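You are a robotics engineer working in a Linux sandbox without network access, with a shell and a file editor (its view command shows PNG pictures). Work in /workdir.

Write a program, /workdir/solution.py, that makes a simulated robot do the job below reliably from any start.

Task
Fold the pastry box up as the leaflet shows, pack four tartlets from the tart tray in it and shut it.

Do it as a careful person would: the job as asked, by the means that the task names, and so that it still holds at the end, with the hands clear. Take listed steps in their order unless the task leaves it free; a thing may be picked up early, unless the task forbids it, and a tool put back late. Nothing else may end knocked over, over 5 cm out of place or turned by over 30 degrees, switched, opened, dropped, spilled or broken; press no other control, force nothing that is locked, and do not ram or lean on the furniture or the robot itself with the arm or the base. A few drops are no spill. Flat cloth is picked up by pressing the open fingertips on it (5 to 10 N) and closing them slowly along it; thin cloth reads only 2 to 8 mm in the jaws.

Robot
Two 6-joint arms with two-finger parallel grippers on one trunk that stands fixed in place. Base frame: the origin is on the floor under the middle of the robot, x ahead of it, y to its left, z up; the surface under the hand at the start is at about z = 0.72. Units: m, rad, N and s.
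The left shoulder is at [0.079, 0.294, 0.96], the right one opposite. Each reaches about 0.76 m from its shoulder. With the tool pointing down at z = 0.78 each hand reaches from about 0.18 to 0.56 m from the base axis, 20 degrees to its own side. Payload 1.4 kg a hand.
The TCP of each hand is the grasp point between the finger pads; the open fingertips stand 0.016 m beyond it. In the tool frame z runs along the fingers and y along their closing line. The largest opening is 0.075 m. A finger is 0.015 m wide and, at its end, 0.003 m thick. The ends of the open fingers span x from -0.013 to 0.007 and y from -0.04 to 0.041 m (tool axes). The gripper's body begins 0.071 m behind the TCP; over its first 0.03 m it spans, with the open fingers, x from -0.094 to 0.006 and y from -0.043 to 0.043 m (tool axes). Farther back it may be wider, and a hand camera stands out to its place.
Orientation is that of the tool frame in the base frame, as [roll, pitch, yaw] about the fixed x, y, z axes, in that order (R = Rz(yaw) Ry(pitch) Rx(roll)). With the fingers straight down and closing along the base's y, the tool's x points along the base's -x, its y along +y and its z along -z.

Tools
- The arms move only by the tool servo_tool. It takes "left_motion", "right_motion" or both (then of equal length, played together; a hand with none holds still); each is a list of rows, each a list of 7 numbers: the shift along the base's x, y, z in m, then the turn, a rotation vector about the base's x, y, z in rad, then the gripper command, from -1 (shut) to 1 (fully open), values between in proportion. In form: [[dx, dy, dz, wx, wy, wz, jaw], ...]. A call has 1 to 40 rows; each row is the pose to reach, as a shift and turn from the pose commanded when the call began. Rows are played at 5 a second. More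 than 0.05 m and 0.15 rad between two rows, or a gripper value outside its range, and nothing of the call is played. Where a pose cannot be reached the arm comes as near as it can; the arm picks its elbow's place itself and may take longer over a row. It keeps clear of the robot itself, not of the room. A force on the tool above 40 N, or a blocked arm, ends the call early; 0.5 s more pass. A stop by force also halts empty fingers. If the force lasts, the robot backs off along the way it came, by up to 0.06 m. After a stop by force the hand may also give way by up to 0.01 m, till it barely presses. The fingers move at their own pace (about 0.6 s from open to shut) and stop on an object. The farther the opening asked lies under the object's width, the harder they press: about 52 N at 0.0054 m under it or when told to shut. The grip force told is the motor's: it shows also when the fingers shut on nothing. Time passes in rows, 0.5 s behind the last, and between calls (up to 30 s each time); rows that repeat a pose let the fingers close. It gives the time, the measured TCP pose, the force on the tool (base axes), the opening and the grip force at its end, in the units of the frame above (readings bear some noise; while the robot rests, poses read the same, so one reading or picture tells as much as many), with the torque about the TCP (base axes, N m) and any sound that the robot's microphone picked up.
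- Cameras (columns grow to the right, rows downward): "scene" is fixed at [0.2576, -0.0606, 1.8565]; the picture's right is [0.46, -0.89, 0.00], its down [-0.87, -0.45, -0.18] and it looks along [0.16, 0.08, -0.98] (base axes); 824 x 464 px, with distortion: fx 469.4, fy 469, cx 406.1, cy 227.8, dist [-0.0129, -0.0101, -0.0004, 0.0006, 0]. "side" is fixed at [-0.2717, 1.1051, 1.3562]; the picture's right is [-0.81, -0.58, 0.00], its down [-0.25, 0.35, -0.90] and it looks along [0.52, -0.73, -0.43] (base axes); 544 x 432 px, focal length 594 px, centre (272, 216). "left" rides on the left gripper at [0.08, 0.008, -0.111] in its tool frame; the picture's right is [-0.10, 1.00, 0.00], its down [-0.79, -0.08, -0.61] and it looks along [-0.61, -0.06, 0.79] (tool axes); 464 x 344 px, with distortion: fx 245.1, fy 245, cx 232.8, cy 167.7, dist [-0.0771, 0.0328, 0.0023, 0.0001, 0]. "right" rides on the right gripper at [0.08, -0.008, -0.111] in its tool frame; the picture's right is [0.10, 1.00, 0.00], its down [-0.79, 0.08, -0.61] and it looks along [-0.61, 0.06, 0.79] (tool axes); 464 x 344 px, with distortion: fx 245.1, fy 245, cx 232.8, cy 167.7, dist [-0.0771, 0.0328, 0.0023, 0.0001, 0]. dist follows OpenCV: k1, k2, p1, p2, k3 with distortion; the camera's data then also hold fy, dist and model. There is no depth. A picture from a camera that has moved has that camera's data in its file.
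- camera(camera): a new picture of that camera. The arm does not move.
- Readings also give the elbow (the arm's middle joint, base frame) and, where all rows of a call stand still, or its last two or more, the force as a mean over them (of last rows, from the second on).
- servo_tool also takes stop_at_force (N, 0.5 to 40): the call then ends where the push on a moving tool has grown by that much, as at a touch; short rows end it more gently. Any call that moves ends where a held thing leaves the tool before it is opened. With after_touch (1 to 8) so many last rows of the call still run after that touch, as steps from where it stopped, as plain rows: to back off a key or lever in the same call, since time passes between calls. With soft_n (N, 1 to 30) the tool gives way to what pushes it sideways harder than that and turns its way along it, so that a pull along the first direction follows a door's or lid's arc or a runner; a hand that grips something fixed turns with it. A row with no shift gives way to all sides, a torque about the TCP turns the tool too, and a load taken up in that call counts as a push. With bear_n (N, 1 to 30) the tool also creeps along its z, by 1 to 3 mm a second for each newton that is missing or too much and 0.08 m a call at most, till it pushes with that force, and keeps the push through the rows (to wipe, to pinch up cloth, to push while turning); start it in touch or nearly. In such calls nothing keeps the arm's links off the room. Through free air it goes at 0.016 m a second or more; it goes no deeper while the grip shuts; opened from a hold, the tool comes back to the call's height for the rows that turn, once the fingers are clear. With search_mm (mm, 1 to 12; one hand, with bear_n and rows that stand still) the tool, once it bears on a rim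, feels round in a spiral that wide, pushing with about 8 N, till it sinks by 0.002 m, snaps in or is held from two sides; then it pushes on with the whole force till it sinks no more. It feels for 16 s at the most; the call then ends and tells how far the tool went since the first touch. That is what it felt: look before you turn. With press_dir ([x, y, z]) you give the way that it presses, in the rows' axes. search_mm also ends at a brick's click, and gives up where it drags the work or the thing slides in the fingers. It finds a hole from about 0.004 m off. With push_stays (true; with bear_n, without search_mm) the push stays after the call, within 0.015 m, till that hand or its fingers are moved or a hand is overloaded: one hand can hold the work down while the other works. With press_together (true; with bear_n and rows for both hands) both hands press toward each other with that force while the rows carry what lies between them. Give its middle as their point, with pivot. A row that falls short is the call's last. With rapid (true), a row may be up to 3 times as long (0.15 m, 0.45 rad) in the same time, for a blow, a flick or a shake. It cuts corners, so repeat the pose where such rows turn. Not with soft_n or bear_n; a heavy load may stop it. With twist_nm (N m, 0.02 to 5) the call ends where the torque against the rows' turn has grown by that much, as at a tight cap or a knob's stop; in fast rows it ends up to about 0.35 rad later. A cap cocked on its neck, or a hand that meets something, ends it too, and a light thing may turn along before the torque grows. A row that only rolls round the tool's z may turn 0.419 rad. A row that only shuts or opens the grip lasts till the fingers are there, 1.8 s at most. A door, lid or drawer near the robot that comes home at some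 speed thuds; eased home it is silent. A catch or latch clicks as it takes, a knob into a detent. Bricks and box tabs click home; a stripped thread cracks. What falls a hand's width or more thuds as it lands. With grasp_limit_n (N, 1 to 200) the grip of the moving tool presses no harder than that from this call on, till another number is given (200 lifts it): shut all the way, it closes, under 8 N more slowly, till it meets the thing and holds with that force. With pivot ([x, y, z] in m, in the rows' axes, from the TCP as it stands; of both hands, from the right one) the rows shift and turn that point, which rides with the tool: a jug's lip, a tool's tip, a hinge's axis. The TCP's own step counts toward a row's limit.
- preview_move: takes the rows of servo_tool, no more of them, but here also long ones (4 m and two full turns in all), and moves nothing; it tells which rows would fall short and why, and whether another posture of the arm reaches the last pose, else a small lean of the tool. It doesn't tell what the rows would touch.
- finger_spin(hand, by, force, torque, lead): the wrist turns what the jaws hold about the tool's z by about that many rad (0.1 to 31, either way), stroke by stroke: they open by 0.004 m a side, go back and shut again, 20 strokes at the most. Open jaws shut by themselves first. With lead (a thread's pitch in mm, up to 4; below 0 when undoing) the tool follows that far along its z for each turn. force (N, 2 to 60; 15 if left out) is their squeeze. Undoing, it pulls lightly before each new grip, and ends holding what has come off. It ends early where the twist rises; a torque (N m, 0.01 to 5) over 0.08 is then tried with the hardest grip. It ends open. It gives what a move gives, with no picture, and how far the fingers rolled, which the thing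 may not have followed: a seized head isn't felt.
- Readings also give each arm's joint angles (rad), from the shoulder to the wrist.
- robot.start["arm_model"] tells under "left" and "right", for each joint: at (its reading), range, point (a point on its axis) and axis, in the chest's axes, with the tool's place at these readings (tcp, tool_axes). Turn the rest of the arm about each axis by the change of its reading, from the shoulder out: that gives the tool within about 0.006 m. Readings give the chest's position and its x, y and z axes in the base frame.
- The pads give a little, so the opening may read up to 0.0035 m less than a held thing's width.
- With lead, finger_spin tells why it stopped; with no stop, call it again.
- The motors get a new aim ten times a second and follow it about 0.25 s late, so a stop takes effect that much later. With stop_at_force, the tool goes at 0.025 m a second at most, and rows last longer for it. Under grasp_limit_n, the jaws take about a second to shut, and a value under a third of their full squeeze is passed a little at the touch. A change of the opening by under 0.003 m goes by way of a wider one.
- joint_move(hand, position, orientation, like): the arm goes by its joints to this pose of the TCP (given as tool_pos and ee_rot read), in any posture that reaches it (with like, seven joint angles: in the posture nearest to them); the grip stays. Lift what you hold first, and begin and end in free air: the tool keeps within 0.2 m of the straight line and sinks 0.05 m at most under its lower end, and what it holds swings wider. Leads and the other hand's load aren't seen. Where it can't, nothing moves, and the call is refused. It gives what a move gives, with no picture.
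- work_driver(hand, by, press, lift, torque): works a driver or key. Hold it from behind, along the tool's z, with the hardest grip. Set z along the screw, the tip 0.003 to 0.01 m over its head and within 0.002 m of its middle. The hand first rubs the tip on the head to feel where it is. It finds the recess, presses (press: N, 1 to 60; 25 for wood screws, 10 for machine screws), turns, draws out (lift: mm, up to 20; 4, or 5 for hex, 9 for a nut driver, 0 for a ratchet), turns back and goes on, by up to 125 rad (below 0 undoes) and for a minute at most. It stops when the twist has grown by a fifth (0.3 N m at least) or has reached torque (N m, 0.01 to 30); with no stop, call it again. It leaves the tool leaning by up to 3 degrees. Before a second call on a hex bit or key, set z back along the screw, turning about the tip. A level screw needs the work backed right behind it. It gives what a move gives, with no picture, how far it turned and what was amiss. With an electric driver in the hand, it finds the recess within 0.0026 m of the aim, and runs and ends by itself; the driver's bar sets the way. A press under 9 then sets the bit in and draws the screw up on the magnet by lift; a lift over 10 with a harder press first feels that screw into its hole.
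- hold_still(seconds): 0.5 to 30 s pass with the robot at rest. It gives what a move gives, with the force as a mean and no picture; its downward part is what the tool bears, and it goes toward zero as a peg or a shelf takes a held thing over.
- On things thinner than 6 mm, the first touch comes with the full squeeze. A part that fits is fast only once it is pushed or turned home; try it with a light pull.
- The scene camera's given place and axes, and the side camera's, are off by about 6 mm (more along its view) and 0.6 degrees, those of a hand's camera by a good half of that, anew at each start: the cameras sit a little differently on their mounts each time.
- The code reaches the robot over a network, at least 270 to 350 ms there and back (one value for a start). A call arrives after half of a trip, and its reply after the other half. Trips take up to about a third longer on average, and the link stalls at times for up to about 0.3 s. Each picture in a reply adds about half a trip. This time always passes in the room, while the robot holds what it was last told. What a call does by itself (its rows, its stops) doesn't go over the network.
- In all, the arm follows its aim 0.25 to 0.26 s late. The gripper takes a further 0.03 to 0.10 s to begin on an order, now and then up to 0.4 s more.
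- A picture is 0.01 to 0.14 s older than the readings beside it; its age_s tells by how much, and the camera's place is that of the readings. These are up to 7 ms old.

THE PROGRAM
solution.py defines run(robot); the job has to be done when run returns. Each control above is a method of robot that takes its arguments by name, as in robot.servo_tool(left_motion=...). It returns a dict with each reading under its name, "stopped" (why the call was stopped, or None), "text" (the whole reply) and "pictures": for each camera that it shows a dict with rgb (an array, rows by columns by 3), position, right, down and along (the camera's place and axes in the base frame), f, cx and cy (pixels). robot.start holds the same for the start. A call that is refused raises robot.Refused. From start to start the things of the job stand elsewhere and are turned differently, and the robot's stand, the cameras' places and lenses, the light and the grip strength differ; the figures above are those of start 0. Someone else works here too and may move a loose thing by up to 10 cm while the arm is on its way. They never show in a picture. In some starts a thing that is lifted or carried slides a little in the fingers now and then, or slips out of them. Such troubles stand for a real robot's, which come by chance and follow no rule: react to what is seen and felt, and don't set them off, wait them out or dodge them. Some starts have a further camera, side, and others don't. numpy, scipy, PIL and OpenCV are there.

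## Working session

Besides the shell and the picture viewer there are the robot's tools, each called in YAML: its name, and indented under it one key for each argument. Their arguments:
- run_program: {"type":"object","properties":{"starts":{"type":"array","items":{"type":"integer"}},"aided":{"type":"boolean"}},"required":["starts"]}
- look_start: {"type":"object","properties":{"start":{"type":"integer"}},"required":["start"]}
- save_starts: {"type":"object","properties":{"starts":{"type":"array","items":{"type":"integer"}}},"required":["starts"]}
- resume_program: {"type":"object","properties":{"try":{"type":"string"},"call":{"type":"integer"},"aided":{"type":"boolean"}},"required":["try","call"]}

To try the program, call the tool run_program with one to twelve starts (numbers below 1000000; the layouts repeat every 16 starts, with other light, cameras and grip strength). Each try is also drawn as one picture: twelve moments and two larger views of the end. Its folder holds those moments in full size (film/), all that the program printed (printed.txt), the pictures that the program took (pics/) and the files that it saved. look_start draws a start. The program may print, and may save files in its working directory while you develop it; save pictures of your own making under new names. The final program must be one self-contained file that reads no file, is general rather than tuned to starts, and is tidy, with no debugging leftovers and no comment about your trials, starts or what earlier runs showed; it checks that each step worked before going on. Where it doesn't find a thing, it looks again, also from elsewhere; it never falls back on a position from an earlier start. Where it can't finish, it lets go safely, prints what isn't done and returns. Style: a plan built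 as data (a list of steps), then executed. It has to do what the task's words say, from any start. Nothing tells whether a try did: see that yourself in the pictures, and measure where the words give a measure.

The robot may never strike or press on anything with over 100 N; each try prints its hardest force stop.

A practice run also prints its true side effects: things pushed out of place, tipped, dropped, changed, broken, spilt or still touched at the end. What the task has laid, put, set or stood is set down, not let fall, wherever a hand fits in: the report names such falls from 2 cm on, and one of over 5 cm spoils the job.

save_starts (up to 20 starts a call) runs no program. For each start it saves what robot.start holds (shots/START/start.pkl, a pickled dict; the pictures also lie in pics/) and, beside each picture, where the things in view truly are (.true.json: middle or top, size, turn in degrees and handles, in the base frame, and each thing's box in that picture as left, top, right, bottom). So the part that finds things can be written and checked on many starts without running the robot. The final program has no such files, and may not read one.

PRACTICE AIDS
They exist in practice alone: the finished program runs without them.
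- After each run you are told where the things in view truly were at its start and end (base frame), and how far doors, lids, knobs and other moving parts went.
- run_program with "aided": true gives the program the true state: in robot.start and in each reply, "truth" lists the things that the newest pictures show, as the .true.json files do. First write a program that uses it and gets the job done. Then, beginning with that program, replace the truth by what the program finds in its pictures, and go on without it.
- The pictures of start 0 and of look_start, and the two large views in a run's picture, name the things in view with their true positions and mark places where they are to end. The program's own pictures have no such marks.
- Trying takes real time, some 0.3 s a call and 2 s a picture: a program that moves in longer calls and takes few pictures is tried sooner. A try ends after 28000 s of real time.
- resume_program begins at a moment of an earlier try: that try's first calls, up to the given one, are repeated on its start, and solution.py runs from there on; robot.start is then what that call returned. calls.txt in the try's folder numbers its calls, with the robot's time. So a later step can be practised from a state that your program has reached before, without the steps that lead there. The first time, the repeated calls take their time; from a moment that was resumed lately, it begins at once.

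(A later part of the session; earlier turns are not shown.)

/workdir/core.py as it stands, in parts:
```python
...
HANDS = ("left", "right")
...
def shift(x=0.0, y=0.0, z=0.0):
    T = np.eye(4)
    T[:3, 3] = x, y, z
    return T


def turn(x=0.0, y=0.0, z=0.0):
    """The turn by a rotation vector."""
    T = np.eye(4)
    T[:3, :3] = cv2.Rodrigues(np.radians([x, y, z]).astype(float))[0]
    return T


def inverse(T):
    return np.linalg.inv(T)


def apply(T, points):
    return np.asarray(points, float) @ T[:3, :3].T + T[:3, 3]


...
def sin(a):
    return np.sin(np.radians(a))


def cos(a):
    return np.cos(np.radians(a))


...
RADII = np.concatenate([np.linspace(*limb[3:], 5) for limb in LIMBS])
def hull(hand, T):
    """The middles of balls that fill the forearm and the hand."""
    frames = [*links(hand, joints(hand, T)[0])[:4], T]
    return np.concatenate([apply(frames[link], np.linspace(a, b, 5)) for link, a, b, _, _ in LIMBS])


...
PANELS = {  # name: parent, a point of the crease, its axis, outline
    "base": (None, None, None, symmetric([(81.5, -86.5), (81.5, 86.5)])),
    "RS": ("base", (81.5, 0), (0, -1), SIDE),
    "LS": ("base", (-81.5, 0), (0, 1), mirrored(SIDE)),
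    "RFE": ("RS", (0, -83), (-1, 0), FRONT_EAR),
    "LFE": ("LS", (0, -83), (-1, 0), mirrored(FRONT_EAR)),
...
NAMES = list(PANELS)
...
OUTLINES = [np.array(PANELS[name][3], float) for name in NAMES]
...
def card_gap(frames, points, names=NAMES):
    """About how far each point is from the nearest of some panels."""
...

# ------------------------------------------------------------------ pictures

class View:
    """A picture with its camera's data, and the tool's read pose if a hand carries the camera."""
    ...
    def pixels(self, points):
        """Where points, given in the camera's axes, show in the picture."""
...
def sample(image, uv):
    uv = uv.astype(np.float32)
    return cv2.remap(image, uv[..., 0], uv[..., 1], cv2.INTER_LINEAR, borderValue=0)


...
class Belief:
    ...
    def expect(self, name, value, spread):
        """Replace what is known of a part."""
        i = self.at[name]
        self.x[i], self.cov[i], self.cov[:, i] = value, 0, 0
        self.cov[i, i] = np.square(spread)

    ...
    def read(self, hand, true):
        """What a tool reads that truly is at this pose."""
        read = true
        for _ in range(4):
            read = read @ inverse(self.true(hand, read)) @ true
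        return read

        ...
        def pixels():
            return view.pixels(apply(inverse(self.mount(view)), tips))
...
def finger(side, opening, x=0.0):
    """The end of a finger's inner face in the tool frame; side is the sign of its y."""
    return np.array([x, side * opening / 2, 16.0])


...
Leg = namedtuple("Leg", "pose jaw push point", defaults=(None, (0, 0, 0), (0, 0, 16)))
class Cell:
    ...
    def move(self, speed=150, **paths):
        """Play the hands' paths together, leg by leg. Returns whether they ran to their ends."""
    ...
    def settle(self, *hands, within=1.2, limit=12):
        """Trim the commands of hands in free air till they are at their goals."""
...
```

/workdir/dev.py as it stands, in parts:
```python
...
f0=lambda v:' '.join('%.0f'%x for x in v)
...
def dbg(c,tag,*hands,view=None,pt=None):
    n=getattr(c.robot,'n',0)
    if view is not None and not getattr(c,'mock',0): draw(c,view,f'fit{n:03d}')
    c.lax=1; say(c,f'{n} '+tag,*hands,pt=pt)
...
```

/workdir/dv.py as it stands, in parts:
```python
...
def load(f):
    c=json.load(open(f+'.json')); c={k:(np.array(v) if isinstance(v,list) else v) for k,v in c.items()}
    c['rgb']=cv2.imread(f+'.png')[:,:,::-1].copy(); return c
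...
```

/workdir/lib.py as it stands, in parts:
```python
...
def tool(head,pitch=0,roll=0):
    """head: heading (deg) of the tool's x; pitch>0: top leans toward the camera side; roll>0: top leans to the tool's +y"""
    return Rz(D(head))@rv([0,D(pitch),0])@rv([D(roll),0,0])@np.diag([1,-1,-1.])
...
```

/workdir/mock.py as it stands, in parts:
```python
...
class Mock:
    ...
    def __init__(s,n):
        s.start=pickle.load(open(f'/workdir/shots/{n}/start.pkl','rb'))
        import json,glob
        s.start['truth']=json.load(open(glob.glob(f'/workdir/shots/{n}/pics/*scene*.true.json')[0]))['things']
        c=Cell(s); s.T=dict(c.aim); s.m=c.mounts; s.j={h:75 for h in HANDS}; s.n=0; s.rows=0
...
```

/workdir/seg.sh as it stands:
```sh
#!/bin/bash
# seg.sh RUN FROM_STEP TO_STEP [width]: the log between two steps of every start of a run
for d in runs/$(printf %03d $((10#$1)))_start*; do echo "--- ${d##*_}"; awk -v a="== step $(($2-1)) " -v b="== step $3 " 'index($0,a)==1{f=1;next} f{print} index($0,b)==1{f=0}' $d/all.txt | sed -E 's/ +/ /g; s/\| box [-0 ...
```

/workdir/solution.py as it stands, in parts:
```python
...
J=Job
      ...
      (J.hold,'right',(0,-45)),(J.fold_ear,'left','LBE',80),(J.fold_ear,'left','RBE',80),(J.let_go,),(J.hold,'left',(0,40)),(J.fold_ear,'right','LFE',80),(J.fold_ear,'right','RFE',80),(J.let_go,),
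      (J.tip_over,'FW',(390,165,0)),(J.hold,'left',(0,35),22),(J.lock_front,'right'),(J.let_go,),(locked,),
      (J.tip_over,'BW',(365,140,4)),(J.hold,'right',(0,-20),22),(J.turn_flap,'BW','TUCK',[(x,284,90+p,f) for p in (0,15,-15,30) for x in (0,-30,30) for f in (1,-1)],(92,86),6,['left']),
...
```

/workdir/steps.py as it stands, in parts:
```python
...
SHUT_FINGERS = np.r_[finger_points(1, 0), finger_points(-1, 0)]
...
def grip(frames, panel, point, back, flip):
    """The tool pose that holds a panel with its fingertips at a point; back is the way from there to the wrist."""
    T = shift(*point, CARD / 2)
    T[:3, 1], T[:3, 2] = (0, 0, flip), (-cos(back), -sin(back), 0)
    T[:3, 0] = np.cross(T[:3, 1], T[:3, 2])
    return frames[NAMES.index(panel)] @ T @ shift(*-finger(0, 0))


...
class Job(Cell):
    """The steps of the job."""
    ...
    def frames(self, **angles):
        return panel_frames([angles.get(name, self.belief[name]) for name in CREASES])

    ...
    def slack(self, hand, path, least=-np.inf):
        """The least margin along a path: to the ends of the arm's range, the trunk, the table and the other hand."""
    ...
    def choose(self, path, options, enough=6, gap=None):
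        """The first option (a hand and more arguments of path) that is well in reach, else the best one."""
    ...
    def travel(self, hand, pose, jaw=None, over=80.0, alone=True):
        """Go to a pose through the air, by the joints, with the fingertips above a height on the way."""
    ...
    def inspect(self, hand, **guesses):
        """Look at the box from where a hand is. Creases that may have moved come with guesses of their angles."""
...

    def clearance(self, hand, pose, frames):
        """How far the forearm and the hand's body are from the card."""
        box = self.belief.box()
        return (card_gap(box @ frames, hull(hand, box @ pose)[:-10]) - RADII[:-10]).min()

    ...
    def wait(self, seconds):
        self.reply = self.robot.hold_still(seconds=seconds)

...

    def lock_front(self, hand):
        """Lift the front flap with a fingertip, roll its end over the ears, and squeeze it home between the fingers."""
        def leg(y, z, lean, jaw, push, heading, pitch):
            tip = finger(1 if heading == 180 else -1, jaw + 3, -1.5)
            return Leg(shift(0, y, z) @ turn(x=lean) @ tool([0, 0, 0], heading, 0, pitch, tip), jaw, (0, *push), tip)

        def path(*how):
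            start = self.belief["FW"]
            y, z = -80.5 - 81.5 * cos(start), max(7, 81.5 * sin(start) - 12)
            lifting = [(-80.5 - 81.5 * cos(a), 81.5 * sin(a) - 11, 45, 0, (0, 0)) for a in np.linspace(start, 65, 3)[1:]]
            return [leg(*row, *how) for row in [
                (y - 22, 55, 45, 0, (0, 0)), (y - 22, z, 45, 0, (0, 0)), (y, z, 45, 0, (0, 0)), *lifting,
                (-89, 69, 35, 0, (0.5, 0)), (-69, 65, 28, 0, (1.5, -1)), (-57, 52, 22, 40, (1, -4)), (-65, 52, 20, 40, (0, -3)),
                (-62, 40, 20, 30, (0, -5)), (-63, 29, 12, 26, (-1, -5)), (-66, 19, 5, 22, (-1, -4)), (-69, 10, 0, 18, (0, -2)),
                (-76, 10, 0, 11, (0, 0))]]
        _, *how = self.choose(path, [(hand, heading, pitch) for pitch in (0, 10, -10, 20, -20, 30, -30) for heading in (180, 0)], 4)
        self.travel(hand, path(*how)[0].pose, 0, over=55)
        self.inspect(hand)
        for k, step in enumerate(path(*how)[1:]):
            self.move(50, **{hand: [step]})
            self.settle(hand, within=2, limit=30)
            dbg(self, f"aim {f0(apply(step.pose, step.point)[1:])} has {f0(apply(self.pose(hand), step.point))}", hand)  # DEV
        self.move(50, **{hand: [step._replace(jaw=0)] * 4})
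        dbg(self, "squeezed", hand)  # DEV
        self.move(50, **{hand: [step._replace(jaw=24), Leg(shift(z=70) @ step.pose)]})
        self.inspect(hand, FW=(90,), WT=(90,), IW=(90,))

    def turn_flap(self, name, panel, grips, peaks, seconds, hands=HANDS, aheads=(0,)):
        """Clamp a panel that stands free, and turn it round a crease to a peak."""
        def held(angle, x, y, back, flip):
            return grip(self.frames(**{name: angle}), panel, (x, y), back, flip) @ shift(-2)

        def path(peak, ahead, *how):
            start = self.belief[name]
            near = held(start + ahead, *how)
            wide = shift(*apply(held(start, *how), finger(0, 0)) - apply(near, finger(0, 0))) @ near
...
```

run_program:
  starts: [7,4,10]
  aided: true

```text
start 7: the program ran to its end; ended at 526 s after 234 calls; force stops 0; side effects: tart box inner is still touched; picture: runs/067_start7/film.png
truly, at the start (base frame, m): pastry box middle [0.352, -0.018, 0.721], turned -15.0 degrees; tartlet middle [0.374, -0.299, 0.733], turned 121.0 degrees; pastry box inside top [0.352, -0.016, 0.723], turned -15.0 degrees; tartlet middle [0.521, -0.337, 0.733], turned 75.0 degrees; tartlet middle [0.299, -0.287, 0.733], turned 144.0 degrees; tartlet middle [0.446, -0.326, 0.733], turned 98.0 degrees; pastry box left side middle [0.255, 0.008, 0.721], turned to 0.0 degrees (shut 90.0, open 0.0); pastry box left front ear middle [0.227, -0.094, 0.721], turned to 0.0 degrees (shut 90.0, open 0.0); tart tray middle [0.41, -0.312, 0.724], turned 75.0 degrees; pastry box front wall middle [0.324, -0.12, 0.721], turned to -0.0 degrees (shut 90.0, open 0.0); hopper lid middle [0.36, -0.507, 0.736], turned -90.0 degrees; pastry box wall top middle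 [0.318, -0.141, 0.721], turned to 0.0 degrees (shut 90.0, open 0.0); pastry box inner wall middle [0.313, -0.161, 0.721], turned to 0.0 degrees (shut 90.0, open 0.0); pastry box left back ear middle [0.283, 0.109, 0.721], turned to 0.0 degrees (shut 90.0, open 0.0); pastry box back wall middle [0.379, 0.084, 0.721], turned to -0.0 degrees (shut 90.0, open 0.0); pastry box right side middle [0.448, -0.044, 0.721], turned to 0.0 degrees (shut 90.0, open 0.0)
truly, at the end (base frame, m): pastry box middle [0.396, 0.166, 0.721], turned 0.0 degrees; tartlet middle [0.374, -0.299, 0.733], turned 121.0 degrees; pastry box inside top [0.396, 0.167, 0.723], turned 0.0 degrees; tartlet middle [0.521, -0.337, 0.733], turned 75.0 degrees; tartlet middle [0.299, -0.287, 0.733], turned 144.0 degrees; tartlet middle [0.446, -0.326, 0.733], turned 98.0 degrees; pastry box inner wall middle [0.396, 0.072, 0.779], turned to 1.6 degrees (shut 90.0, open 0.0); pastry box wall top middle [0.396, 0.065, 0.759], turned to 39.2 degrees (shut 90.0, open 0.0); pastry box front wall middle [0.396, 0.072, 0.739], turned to 66.6 degrees (shut 90.0, open 0.0); pastry box left front ear middle [0.332, 0.082, 0.745], turned to 87.8 degrees (shut 90.0, open 0.0); pastry box right front ear middle [0.461, 0.081, 0.745], turned to 86.6 degrees (shut 90.0, open 0.0); pastry box left back ear middle [0.33, 0.252, 0.745], turned to 82.1 degrees (shut 90.0, open 0.0); pastry box right back ear middle [0.462, 0.252, 0.745], turned to 81.0 degrees (shut 90.0, open 0.0); pastry box back wall middle [0.397, 0.271, 0.722], turned to 0.2 degrees (shut 90.0, open 0.0); pastry box left side middle [0.31, 0.166, 0.739], turned to 74.4 degrees (shut 90.0, open 0.0); pastry box right side middle [0.483, 0.165, 0.74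], turned to 75.2 degrees (shut 90.0, open 0.0)
truly, parts that move: pastry box left side turns from 90 (shut) to 0 (open) degrees: 0 at the start, -0.2 to 135.9 on the way, 74.4 at the end; pastry box left front ear turns from 90 (shut) to 0 (open) degrees: 0 at the start, -2.3 to 153.6 on the way, 87.8 at the end; pastry box front wall turns from 90 (shut) to 0 (open) degrees: -0 at the start, -0 to 103 on the way, 66.6 at the end; pastry box wall top turns from 90 (shut) to 0 (open) degrees: 0 at the start, 0 to 66.4 on the way, 39.2 at the end; pastry box inner wall turns from 90 (shut) to 0 (open) degrees: 0 at the start, 0 to 11.9 on the way, 1.6 at the end; pastry box left back ear turns from 90 (shut) to 0 (open) degrees: 0 at the start, -1.4 to 159.2 on the way, 82.1 at the end; pastry box back wall turns from 90 (shut) to 0 (open) degrees: -0 at the start, -11.5 to 0.3 on the way, 0.2 at the end; pastry box right side turns from 90 (shut) to 0 (open) degrees: 0 at the start, -0.1 to 146.2 on the way, 75.2 at the end
RESULT not locked

start 4: the program ran to its end; ended at 505 s after 229 calls; force stops 0; side effects: tart box inner is still touched; picture: runs/067_start4/film.png
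truly, at the start (base frame, m): pastry box middle [0.38, 0.09, 0.721], turned 29.0 degrees; tartlet middle [0.57, -0.16, 0.733], turned 99.0 degrees; pastry box inside top [0.379, 0.092, 0.723], turned 29.0 degrees; tartlet middle [0.496, -0.181, 0.733], turned 122.0 degrees; tartlet middle [0.42, -0.185, 0.733], turned 145.0 degrees; tartlet middle [0.346, -0.205, 0.733], turned 168.0 degrees; pastry box left side middle [0.293, 0.041, 0.721], turned to 0.0 degrees (shut 90.0, open 0.0); pastry box left back ear middle [0.242, 0.133, 0.721], turned to 0.0 degrees (shut 90.0, open 0.0); pastry box back wall middle [0.328, 0.182, 0.721], turned to -0.0 degrees (shut 90.0, open 0.0); pastry box front wall middle [0.431, -0.001, 0.721], turned to -0.0 degrees (shut 90.0, open 0.0); pastry box left front ear middle [0.345, -0.051, 0.721], turned to 0.0 degrees (shut 90.0, open 0.0); pastry box right side middle [0.467, 0.139, 0.721], turned to 0.0 degrees (shut 90.0, open 0.0); pastry box wall top middle [0.442, -0.02, 0.721], turned to 0.0 degrees (shut 90.0, open 0.0); pastry box inner wall middle [0.453, -0.039, 0.721], turned to 0.0 degrees (shut 90.0, open 0.0); pastry box right back ear middle [0.416, 0.23, 0.721], turned to 0.0 degrees (shut 90.0, open 0.0); pastry box right front ear middle [0.519, 0.047, 0.721], turned to 0.0 degrees (shut 90.0, open 0.0)
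truly, at the end (base frame, m): pastry box middle [0.397, 0.156, 0.721], turned -2.0 degrees; tartlet middle [0.57, -0.16, 0.733], turned 99.0 degrees; pastry box inside top [0.397, 0.158, 0.723], turned -2.0 degrees; tartlet middle [0.496, -0.181, 0.733], turned 122.0 degrees; tartlet middle [0.42, -0.185, 0.733], turned 145.0 degrees; tartlet middle [0.346, -0.205, 0.733], turned 168.0 degrees; pastry box inner wall middle [0.394, 0.071, 0.783], turned to 1.4 degrees (shut 90.0, open 0.0); pastry box wall top middle [0.394, 0.067, 0.762], turned to 11.1 degrees (shut 90.0, open 0.0); pastry box front wall middle [0.394, 0.068, 0.74], turned to 86.1 degrees (shut 90.0, open 0.0); pastry box left front ear middle [0.315, 0.077, 0.751], turned to 94.9 degrees (shut 90.0, open 0.0); pastry box back wall middle [0.4, 0.261, 0.722], turned to 0.1 degrees (shut 90.0, open 0.0); pastry box left back ear middle [0.319, 0.246, 0.749], turned to 79.2 degrees (shut 90.0, open 0.0); pastry box right back ear middle [0.479, 0.241, 0.749], turned to 78.8 degrees (shut 90.0, open 0.0); pastry box right front ear middle [0.472, 0.073, 0.75], turned to 95.6 degrees (shut 90.0, open 0.0); pastry box left side middle [0.302, 0.159, 0.735], turned to 44.2 degrees (shut 90.0, open 0.0); pastry box right side middle [0.491, 0.153, 0.735], turned to 45.6 degrees (shut 90.0, open 0.0)
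truly, parts that move: pastry box left side turns from 90 (shut) to 0 (open) degrees: 0 at the start, -0.1 to 136.6 on the way, 44.2 at the end; pastry box left back ear turns from 90 (shut) to 0 (open) degrees: 0 at the start, -2.7 to 151.6 on the way, 79.2 at the end; pastry box back wall turns from 90 (shut) to 0 (open) degrees: -0 at the start, -6.8 to 1 on the way, 0.1 at the end; pastry box front wall turns from 90 (shut) to 0 (open) degrees: -0 at the start, -0 to 133.7 on the way, 86.1 at the end; pastry box left front ear turns from 90 (shut) to 0 (open) degrees: 0 at the start, -3 to 161.5 on the way, 94.9 at the end; pastry box right side turns from 90 (shut) to 0 (open) degrees: 0 at the start, -0.2 to 146.6 on the way, 45.6 at the end; pastry box wall top turns from 90 (shut) to 0 (open) degrees: 0 at the start, 0 to 25.7 on the way, 11.1 at the end; pastry box inner wall turns from 90 (shut) to 0 (open) degrees: 0 at the start, -0.2 to 13.4 on the way, 1.4 at the end
RESULT not locked

start 10: the program crashed; ended at 454 s after 188 calls; force stops 1, the hardest at 40 N; side effects: none; picture: runs/067_start10/film.png
truly, at the start (base frame, m): pastry box middle [0.467, 0.17, 0.721], turned -21.0 degrees; tartlet middle [0.509, -0.157, 0.733], turned -117.0 degrees; pastry box inside top [0.468, 0.171, 0.723], turned -21.0 degrees; tartlet middle [0.454, -0.104, 0.733], turned -140.0 degrees; tartlet middle [0.607, -0.273, 0.733], turned -71.0 degrees; tartlet middle [0.552, -0.22, 0.733], turned -94.0 degrees; pastry box left front ear middle [0.336, 0.106, 0.721], turned to 0.0 degrees (shut 90.0, open 0.0); pastry box left side middle [0.374, 0.205, 0.721], turned to 0.0 degrees (shut 90.0, open 0.0); pastry box front wall middle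 [0.43, 0.071, 0.721], turned to -0.0 degrees (shut 90.0, open 0.0); pastry box wall top middle [0.422, 0.051, 0.721], turned to 0.0 degrees (shut 90.0, open 0.0); pastry box inner wall middle [0.414, 0.031, 0.721], turned to 0.0 degrees (shut 90.0, open 0.0); pastry box left back ear middle [0.411, 0.303, 0.721], turned to 0.0 degrees (shut 90.0, open 0.0); pastry box right front ear middle [0.523, 0.035, 0.721], turned to 0.0 degrees (shut 90.0, open 0.0); pastry box right side middle [0.561, 0.134, 0.721], turned to 0.0 degrees (shut 90.0, open 0.0); pastry box back wall middle [0.505, 0.268, 0.721], turned to -0.0 degrees (shut 90.0, open 0.0); pump valve middle [0.37, -0.507, 0.73], turned -90.0 degrees
truly, at the end (base frame, m): pastry box middle [0.403, 0.148, 0.721], turned -26.0 degrees; tartlet middle [0.509, -0.157, 0.733], turned -117.0 degrees; pastry box inside top [0.404, 0.149, 0.723], turned -26.0 degrees; tartlet middle [0.454, -0.104, 0.733], turned -140.0 degrees; tartlet middle [0.607, -0.273, 0.733], turned -71.0 degrees; tartlet middle [0.552, -0.22, 0.733], turned -94.0 degrees; pastry box back wall middle [0.45, 0.242, 0.722], turned to 0.1 degrees (shut 90.0, open 0.0); pastry box left back ear middle [0.36, 0.286, 0.722], turned to 0.3 degrees (shut 90.0, open 0.0); pastry box left side middle [0.313, 0.192, 0.722], turned to 0.4 degrees (shut 90.0, open 0.0); pastry box right back ear middle [0.534, 0.197, 0.737], turned to 28.8 degrees (shut 90.0, open 0.0); pastry box right side middle [0.492, 0.104, 0.727], turned to 18.6 degrees (shut 90.0, open 0.0); pastry box lid middle [0.494, 0.332, 0.722], turned to -0.1 degrees (shut 90.0, open 0.0); pastry box front wall middle [0.356, 0.053, 0.722], turned to 0.2 degrees (shut 90.0, open 0.0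); pastry box left lid wing middle [0.413, 0.374, 0.722], turned to 0.1 degrees (shut 90.0, open 0.0); pastry box left front ear middle [0.266, 0.097, 0.722], turned to 0.0 degrees (shut 90.0, open 0.0); pastry box right lid wing middle [0.577, 0.294, 0.722], turned to 0.0 degrees (shut 90.0, open 0.0)
truly, parts that move: pastry box left front ear turns from 90 (shut) to 0 (open) degrees: 0 at the start, 0 to 0 on the way, 0 at the end; pastry box left side turns from 90 (shut) to 0 (open) degrees: 0 at the start, 0 to 0.4 on the way, 0.4 at the end; pastry box front wall turns from 90 (shut) to 0 (open) degrees: -0 at the start, -0 to 0.2 on the way, 0.2 at the end; pastry box wall top turns from 90 (shut) to 0 (open) degrees: 0 at the start, 0 to 0 on the way, -0 at the end; pastry box inner wall turns from 90 (shut) to 0 (open) degrees: 0 at the start, 0 to 0 on the way, -0 at the end; pastry box left back ear turns from 90 (shut) to 0 (open) degrees: 0 at the start, 0 to 0.3 on the way, 0.3 at the end; pastry box right front ear turns from 90 (shut) to 0 (open) degrees: 0 at the start, 0 to 0.1 on the way, 0.1 at the end; pastry box right side turns from 90 (shut) to 0 (open) degrees: 0 at the start, -0.2 to 47.5 on the way, 18.6 at the end
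  !! 97 stopped in row 3 (left hand): the force on the tool passed its limit at 40 N (the readings
Traceback (most recent call last):
  File "solution.py", line 27, in run
    play(begin(robot,Job),PLAN)
    ~~~~^^^^^^^^^^^^^^^^^^^^^^^
  File "/workdir/dev.py", line 138, in play
    f,*a=plan[job.step]; f(job,*a); job.step+=1
                         ~^^^^^^^^
  File "/workdir/steps.py", line 408, in tip_over
    self.travel(hand, path(*how)[0][0], 30, over=50)
    ~~~~~~~~~~~^^^^^^^^^^^^^^^^^^^^^^^^^^^^^^^^^^^^^
  File "/workdir/steps.py", line 115, in travel
    raise Failed(f"the {hand} hand did not get to its place")
core.Failed: the right hand did not get to its place
```

```bash
cd /workdir && PAT='has|squeezed' ./seg.sh 67 20 20 175 | sed -E 's/\| r [-0-9. ]+F/F/; s/ (LBE|RBE)[0-9]+//g' | awk '/---/{n=0} n++==0||n>5'; awk '/== step 4 /{f=1} /== step 6 /{f=0} f' runs/067_start10/all.txt | sed -E 's/ +/ /g' | cut -c1-140
```

```text
--- start10
--- start4
191 aim -89 69 has 6 -81 80 F -0 -1 6 w0.2 g38  RS81 LS78 RFE90 LFE90 FW90 WT6 IW5 
195 aim -69 65 has -6 -81 55 F 1 -2 4 w0.2 g37  RS81 LS77 RFE104 LFE100 FW92 WT17 IW4 
199 aim -57 52 has -10 -69 43 F -4 -10 9 w39.4  RS65 LS65 RFE155 LFE154 FW109 WT23 IW1 
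203 aim -65 52 has 3 -69 45 F 1 -3 0 w39.0  RS58 LS58 RFE146 LFE146 FW111 WT13 IW1 
207 aim -62 40 has 2 -67 41 F -1 -6 5 w29.7  RS57 LS56 RFE155 LFE154 FW114 WT14 IW1 
211 aim -63 29 has 2 -62 36 F -1 -6 13 w26.5  RS48 LS48 RFE162 LFE162 FW122 WT22 IW1 
215 aim -66 19 has 2 -59 32 F -3 -8 18 w21.9  RS34 LS34 RFE151 LFE151 FW130 WT25 IW1 
219 aim -69 10 has 4 -60 31 F 0 2 16 w17.9  RS27 LS27 RFE146 LFE146 FW132 WT23 IW1 
223 aim -76 10 has 2 -61 31 F 4 2 12 w11.3  RS23 LS24 RFE145 LFE145 FW134 WT19 IW1 
224 squeezed F 1 1 12 w0.0 g41  RS23 LS23 RFE142 LFE142 FW131 WT11 IW1 
--- start7
196 aim -89 69 has -1 -89 68 F -0 -1 0 w0.2 g39  RS79 LS77 RFE88 LFE88 FW84 WT5 IW4 
200 aim -69 65 has -2 -73 61 F -0 -4 1 w0.2 g39  RS78 LS75 RFE125 LFE116 FW96 WT10 IW7 
204 aim -57 52 has -1 -53 51 F -1 -2 4 w40.0  RS71 LS69 RFE146 LFE140 FW103 WT40 IW11 
208 aim -65 52 has 1 -65 55 F -1 -1 4 w40.1  RS70 LS68 RFE120 LFE116 FW98 WT35 IW8 
212 aim -62 40 has 0 -60 42 F -1 -1 10 w30.6  RS70 LS70 RFE139 LFE138 FW102 WT54 IW9 
216 aim -63 29 has 1 -60 39 F -2 -2 17 w26.1  RS72 LS71 RFE144 LFE144 FW103 WT58 IW9 
220 aim -66 19 has 2 -62 39 F -4 -1 18 w22.1  RS72 LS72 RFE147 LFE147 FW102 WT60 IW9 
224 aim -69 10 has 1 -62 38 F -1 0 18 w17.8  RS73 LS73 RFE149 LFE149 FW102 WT62 IW9 
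228 aim -76 10 has 1 -62 39 F -1 2 16 w11.1  RS74 LS74 RFE150 LFE150 FW102 WT64 IW9 
229 squeezed F -1 2 14 w0.0 g39  RS75 LS75 RFE149 LFE150 FW100 WT66 IW8 
== step 4 ear_up ['RBE'] call 40 t82 | box 3 -0 2 y1 t0 RBE24 
choose left 0 34 -1 -20 slack 3
42 see 0.97 d0.7 | box 2 -1 2 y1 t0 RBE24 
46 clamped | l 110.2 96.0 32.8 F 1 2 2 w1.6 g54 | box 9 -4 1 y1 t0 RBE57 
48 turned | l 93.5 93.4 41.1 F -1 1 2 w1.6 g54 | box 14 -10 1 y2 t0 RS33 RBE56 
choose left 18 34 -1 -2 slack 3
49 again | l 98.6 94.0 29.8 F -0 1 3 w2.8 g54 | box 8 -18 1 y-1 t0 RS16 RBE36 
51 turned | l 80.5 88.1 36.7 F -1 0 3 w2.0 g54 | box 15 -21 1 y1 t0 RS48 RBE51 
choose left 28 34 -1 8 slack 4
52 again | l 94.8 94.9 29.1 F 0 0 1 w0.0 g41 | box 14 -22 1 y0 t0 RS24 RBE30 
choose left 0 85 slack 26
57 see 0.10 d0.4 | box 13 -27 1 y-26 t0 RS24 RBE29 
== step 5 lever_up ['RS', 'RBE'] call 58 t122 | box 13 -27 1 y-26 t0 RS24 RBE29 
choose left 90 0 slack 9
60 see 0.09 d0.6 | box 13 -27 1 y-26 t0 RS24 RBE29 
66 closed | l -105.7 112.1 -7.7 F -2 -0 12 w22.9 | box 13 -27 1 y-26 t0 RS24 RBE29 
67 rolled | l -109.7 87.4 -5.7 F -4 5 4 w0.0 g8 | box 13 -27 1 y-26 t0 RBE29 
70 see 0.07 d0.7 | box 13 -27 1 y-26 t0 RBE29 
choose left 90 0 slack 9
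72 see 0.07 d0.3 | box 13 -27 1 y-26 t0 RS24 RBE29 
75 closed | l -108.6 113.4 -10.5 F -1 -0 3 w30.5 | box 13 -27 1 y-26 t0 RBE29 
76 rolled | l -111.3 89.5 -6.9 F -2 2 3 w0.0 g42 | box 13 -27 1 y-26 t0 RBE29 
79 see 0.07 d1.0 | box 13 -27 1 y-26 t0 RBE29 
choose left 90 0 slack 9
81 see 0.09 d0.7 | box 13 -27 1 y-26 t0 RS24 RBE29 
87 closed | l -108.2 113.0 -10.4 F 0 -1 10 w34.2 | box 13 -27 1 y-26 t0 RBE29 
88 rolled | l -110.6 88.6 -6.4 F -3 4 4 w0.2 g2 | box 13 -27 1 y-26 t0 RBE29 
91 see 0.07 d1.1 | box 13 -27 1 y-26 t0 RBE29 
choose left 90 0 slack 10
93 see 0.31 d0.6 | box 13 -27 1 y-26 t0 RS24 RBE29 
 !! 97 stopped in row 3 (left hand): the force on the tool passed its limit at 40 N (the readings
97 closed | l -108.8 111.4 -8.2 F 2 -0 -1 w58.9 | box 13 -27 1 y-26 t0 RBE29 
98 rolled | l -106.4 86.3 -3.9 F -2 3 3 w0.1 g25 | box 13 -27 1 y-26 t0 RBE29 
101 see 0.07 d0.5 | box 13 -27 1 y-26 t0 RBE29 
```

```bash
cd /workdir && cat > t9.py <<'EOF'
import mock,steps,dev
from steps import *
j=Job(mock.Mock(6))
for n,v in dict(RS=80,LS=80,RFE=84,LFE=84,RBE=82,LBE=82).items(): j.belief.expect(n,v,1)
A=np.arange(30,141,5)
for box in [(390,165,0),(360,165,0),(390,230,0),(360,230,0),(390,165,20),(390,165,-20),(360,120,20)]:
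    j.belief.expect('box',box,1); out=[]
    for hand in HANDS:
      for f in (1,-1):
        for p in (-30,-15,0,15,30):
            ok=[]
            for a in A:
                w=np.interp(a,[30,45,70],[30,25,0]); fr=j.frames(FW=w,WT=(a-w)/2,IW=(a-w)/2); T=grip(fr,'IW',(0,-140),-90+p,f)
                ok.append(j.slack(hand,[Leg(T,0,(0,0,-np.interp(a,[50,90],[0,8])))])>1)
            if sum(ok)>=13:
                r=A[ok]; out.append(f"{hand[0]}{f:+d}p{p}:{r[0]}-{r[-1]}"+('' if len(r)==(r[-1]-r[0])//5+1 else '*'))
    print(box,' '.join(out))
EOF
python3 t9.py 2>&1 | tail -16
```

```text
(390, 165, 0) l+1p-30:45-140 l+1p-15:60-140 l+1p0:75-140 r+1p-30:30-115 r+1p-15:30-105 r+1p0:30-90
(360, 165, 0) l+1p-30:40-140 l+1p-15:55-140 l+1p0:65-140 r+1p-30:30-120 r+1p-15:30-110 r+1p0:30-95
(390, 230, 0) l+1p-30:30-140 l+1p-15:45-140 l+1p0:60-140 l+1p15:75-135 r+1p-30:30-100 r+1p-15:30-90
(360, 230, 0) l+1p-30:30-140 l+1p-15:40-140 l+1p0:55-140 l+1p15:65-135 r+1p-30:30-105 r+1p-15:30-95
(390, 165, 20) l+1p-30:65-140 l+1p-15:75-140 l-1p-30:55-120 r+1p-30:30-125 r+1p-15:30-100
(390, 165, -20) l+1p-30:30-140 l+1p-15:35-140 l+1p0:50-140 l+1p15:75-135 r+1p-30:40-110 r+1p-15:30-105 r+1p0:30-100 r+1p15:35-95 r-1p-15:50-110 r-1p0:35-105 r-1p15:30-100
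(360, 120, 20) l+1p-30:70-140 l+1p-15:75-140 l-1p-30:60-120 l-1p-15:70-135 r+1p-30:30-140 r+1p-15:30-125 r+1p0:30-95
```

```bash
cd /workdir && python3 - <<'EOF'
s=open('steps.py').read()
a=s.index("    def lock_front("); b=s.index("    def turn_flap(")
s=s[:a]+'''    def curl_front(self):
        """Clamp the inner wall and bend the two creases of the wall's top, with the front wall on the table."""
        def shape(angle, wall):
            return self.frames(FW=wall, WT=(angle - wall) / 2, IW=(angle - wall) / 2)

        def held(angle, wall, x, pitch, flip):
            return grip(shape(angle, wall), "IW", (x, -143), pitch - 90, flip) @ shift(-2)

        def turning(peak, ahead):
            wall = self.belief["FW"]
            return [(angle, np.interp(angle, [wall + 15, 75], [wall, 0])) for angle in np.linspace(wall + ahead, peak, 7)]

        def path(peak, ahead, *how):
            near = held(*turning(peak, ahead)[0], *how)
            flap = grip(self.frames(), "IW", (how[0], -148), -90, 1)
            wide = shift(*apply(flap, finger(0, 0)) - apply(near, finger(0, 0))) @ near
            return [(wide @ shift(z=-50), 44), (wide, 44), (near, 0), near] + [
                Leg(held(angle, wall, *how), 0, (0, 0, -np.interp(angle, [45, 90], [0, 8]))) for angle, wall in turning(peak, ahead)[1:]]

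        def gap(hand, peak, ahead, *how):
            pose, walls = held(peak, 0, *how), ["RS", "LS", "RFE", "LFE"]
            return min(card_gap(self.frames(), apply(pose, SHUT_FINGERS), walls).min(), self.clearance(hand, pose, self.frames(), walls))
        hand, peak, ahead, *how = self.choose(path, [
            (hand, peak, ahead, x, pitch, flip) for peak in (135, 128, 120, 110) for ahead in (0, 15, 30)
            for pitch, x in ((0, -10), (0, 10), (-15, 0), (15, 0), (-30, 12), (30, -12), (-40, 20), (40, -20))
            for hand in HANDS for flip in (1, -1)], 2, gap)
        self.travel(hand, path(peak, ahead, *how)[0][0], 44, over=70)
        self.inspect(hand)
        legs = path(peak, ahead, *how)
        self.settle(hand)
        self.move(60, **{hand: legs[:4]})
        dbg(self, "clamped", hand)  # DEV
        self.move(80, **{hand: legs[4:]})
        dbg(self, "turned", hand)  # DEV
        self.wait(6)
        dbg(self, "held", hand)  # DEV
        rest = held(peak - 20, 25, *how)
        self.move(80, **{hand: [held(peak - 15, 5, *how), rest]})
        dbg(self, "back", hand)  # DEV
        self.move(100, **{hand: [(rest, 24), rest, rest @ shift(z=-45)]})
        self.inspect(hand, FW=(20,), WT=(40,), IW=(45,))

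    def lock_front(self, hand):
        """Raise the front wall with one finger, tip its curled end over the ears with the other, and squeeze it home."""
        def leg(side, y, z, lean, jaw, push, heading, pitch):
            tip = finger(side if heading == 180 else -side, jaw, -1.5)
            return Leg(shift(0, y, z) @ turn(x=lean) @ tool([0, 0, 0], heading, 0, pitch, tip), jaw, (0, *push), tip)

        def path(*how):
            start = self.belief["FW"]
            rim = [(-84.5 - 37 * cos(a) - 1.5 * sin(a), max(4, 37 * sin(a) - 7)) for a in (start, (start + 75) / 2, 75)]
            return [leg(*row, *how) for row in [
                (-1, rim[0][0] - 50, 70, 35, 60, (0, 0)), (-1, rim[0][0] - 12, rim[0][1], 35, 60, (0, 0)),
                (-1, *rim[1], 35, 58, (1, 0.5)), (-1, *rim[2], 33, 52, (2, 0)), (-1, -89, 30, 28, 40, (2.5, 0)),
                (1, -60, 39, 20, 31, (1, -5)), (1, -63, 29, 12, 26.5, (0, -5)), (1, -66, 19, 5, 23, (0, -4)),
                (1, -70, 10, 0, 19, (0, -2)), (1, -77, 10, 0, 12, (0, 0))]]
        _, *how = self.choose(path, [(hand, heading, pitch) for pitch in (0, 10, -10, 20, -20, 30, -30) for heading in (180, 0)], 4)
        self.travel(hand, path(*how)[0].pose, 60, over=75)
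        self.inspect(hand)
        for step in path(*how)[1:]:
            self.move(50, **{hand: [step]})
            self.settle(hand, within=2, limit=20)
            dbg(self, f"aim {f0(apply(step.pose, step.point)[1:])} has {f0(apply(self.pose(hand), step.point))}", hand)  # DEV
        self.move(50, **{hand: [step._replace(jaw=0)] * 4})
        dbg(self, "squeezed", hand)  # DEV
        self.move(50, **{hand: [step._replace(jaw=24), Leg(shift(z=70) @ step.pose)]})
        self.inspect(hand, FW=(90,), WT=(90,), IW=(90,))

'''+s[b:]
s=s.replace('''    def clearance(self, hand, pose, frames):''','''    def clearance(self, hand, pose, frames, names=NAMES):''').replace("hull(hand, box @ pose)[:-10]) - RADII[:-10]).min()","hull(hand, box @ pose)[:-10], names) - RADII[:-10]).min()")
open('steps.py','w').write(s)
p=open('solution.py').read()
p=p.replace("(J.tip_over,'FW',(390,165,0)),","(J.tip_over,'FW',(390,165,0)),(J.curl_front,),")
open('solution.py','w').write(p)
EOF
python3 mock.py 6 2>&1 | tail -15 | head -7; cat t6.py
```

```text
choose right -80 30 slack 6
choose right 64 LS -1 15 0 slack 2
choose left 135 30 20 -40 1 slack 5
choose left 180 30 -73 slack 20
choose right 180 10 slack 5
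choose left 72 RS 1 0 0 slack 7
choose right 176 30 36 slack 20
from steps import *
import mock,dev,io,contextlib
j=Job(mock.Mock(6))
def best(side,ear,hand,start):
    s,e=np.sign(PANELS[ear][3][1])
    def held(angle,flip,skew,E):
        F=j.frames(**{ear:E,side:angle}); return grip(F,ear,(s*100,e*106),e*(90-s*skew),flip)@shift(-3,0,4),F
    out=(0,0,0,0,0)
    for flip in (1,-1):
        def ok(a,skew,E):
            T,F=held(a,flip,skew,E); W=j.belief.box()@T; H=hull(hand,W)
            return min(margin(hand,W),trunk_gap(H)/2,((H[:,2]-RADII)[:-10].min()-TABLE-6)/2,j.clearance(hand,T,F)/2)>3
        for skew in (45,35,25,15,5,-5,-15):
          for E0 in (58,45):
           if not ok(start,start+skew,E0): continue
           for E in (25,40,58,75):
            a=start
            while a<125 and ok(a,start+skew,np.interp(a-start,[0,40],[E0,E])): a+=6
            out=max(out,(a-6-start,E0,flip,skew,E))
    return out
for box in ((390,170,0),(370,170,0),(390,170,12),(390,170,-12)):
    j.belief.expect('box',box,1)
    print(box,' '.join(f"{ear}{h[0]}:{best(ear[0]+'S',ear,h,0)}/{best(ear[0]+'S',ear,h,30)}" for ear,h in (('LBE','left'),('LFE','right'),('RBE','left'))).replace(', ',','))
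```

```bash
cd /workdir && cat > t10.py <<'EOF'
# top-down maps of the starts, from the scene camera
import pickle,dev
from core import *
ims=[]
for n in range(16):
    s=pickle.load(open(f'shots/{n}/start.pkl','rb')); v=View('scene',s['pictures']['scene'])
    X,Y=np.meshgrid(np.arange(800,150,-3.),np.arange(650,-550,-3.),indexing='ij')
    P=np.stack([X,Y,0*X+722],-1); im=sample(v.rgb,v.pixels(apply(inverse(v.pose),P)))[:,:,::-1]
    im=(255*np.clip(im/np.percentile(im,99),0,1)**0.8).astype(np.uint8).copy()
    box=shift(390,175,720)@turn(z=0)
    for o in OUTLINES:
        q=apply(box,np.c_[o,0*o[:,0]]); cv2.polylines(im,[np.c_[(650-q[:,1])/3,(800-q[:,0])/3].astype(np.int32)],True,(255,0,0),1)
    cv2.putText(im,str(n),(3,14),0,0.5,(0,255,255),1); ims.append(im)
cv2.imwrite('v/a.png',np.vstack([np.hstack(ims[i:i+4]) for i in range(0,16,4)]))
EOF
python3 t10.py
```

```text
(no output)
```

View /workdir/v/a.png

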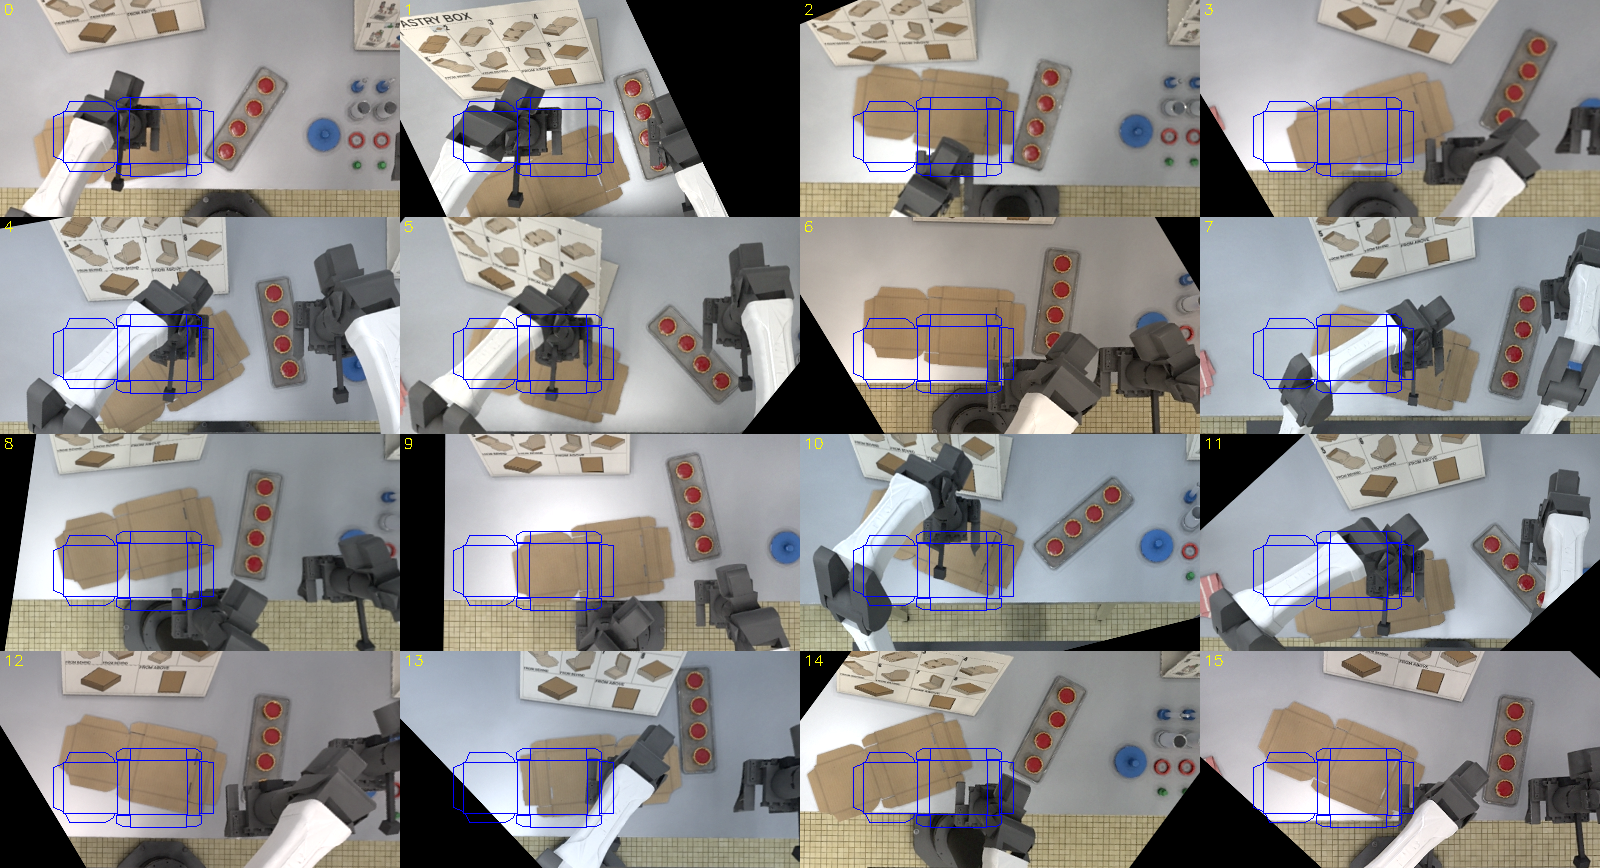

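```bash
cd /workdir && cat > t6.py <<'EOF'
from steps import *
import mock,dev
j=Job(mock.Mock(6))
def best(side,ear,hand,start):
    s,e=np.sign(PANELS[ear][3][1])
    def held(angle,flip,skew): return grip(j.frames(**{ear:58,side:angle}),ear,(s*100,e*106),e*(90-s*skew),flip)@shift(-3,0,4)
    out=(0,0,0)
    for flip in (1,-1):
        for skew in (25,15,5,-5,-20):
            a=start
            while a<110 and j.slack(hand,[held(a,flip,start+skew)])>2: a+=8
            out=max(out,(a-8-start,flip,skew))
    return out[0]
for x in (385,420):
  for y in (175,215):
    line=f'{x} {y} '
    for yaw in (-20,-10,0,10,20):
        j.belief.expect('box',(x,y,yaw),1)
        line+=f' |{yaw}: '+' '.join(f"{ear}{best(ear[0]+'S',ear,h,0)}/{best(ear[0]+'S',ear,h,30)}" for ear,h in (('LBE','left'),('RBE','left')))
    print(line)
EOF
python3 t6.py
```

```text
385 175  |-20: LBE56/56 RBE32/32 |-10: LBE48/64 RBE48/48 |0: LBE32/40 RBE56/56 |10: LBE24/32 RBE56/64 |20: LBE8/32 RBE64/64
385 215  |-20: LBE56/56 RBE32/32 |-10: LBE48/64 RBE48/48 |0: LBE32/40 RBE48/56 |10: LBE24/32 RBE56/56 |20: LBE8/32 RBE64/64
420 175  |-20: LBE48/56 RBE32/32 |-10: LBE56/56 RBE32/32 |0: LBE56/64 RBE48/48 |10: LBE48/64 RBE56/56 |20: LBE32/56 RBE64/64
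420 215  |-20: LBE48/48 RBE32/32 |-10: LBE56/56 RBE32/32 |0: LBE56/64 RBE48/48 |10: LBE48/64 RBE48/48 |20: LBE32/56 RBE56/56
```

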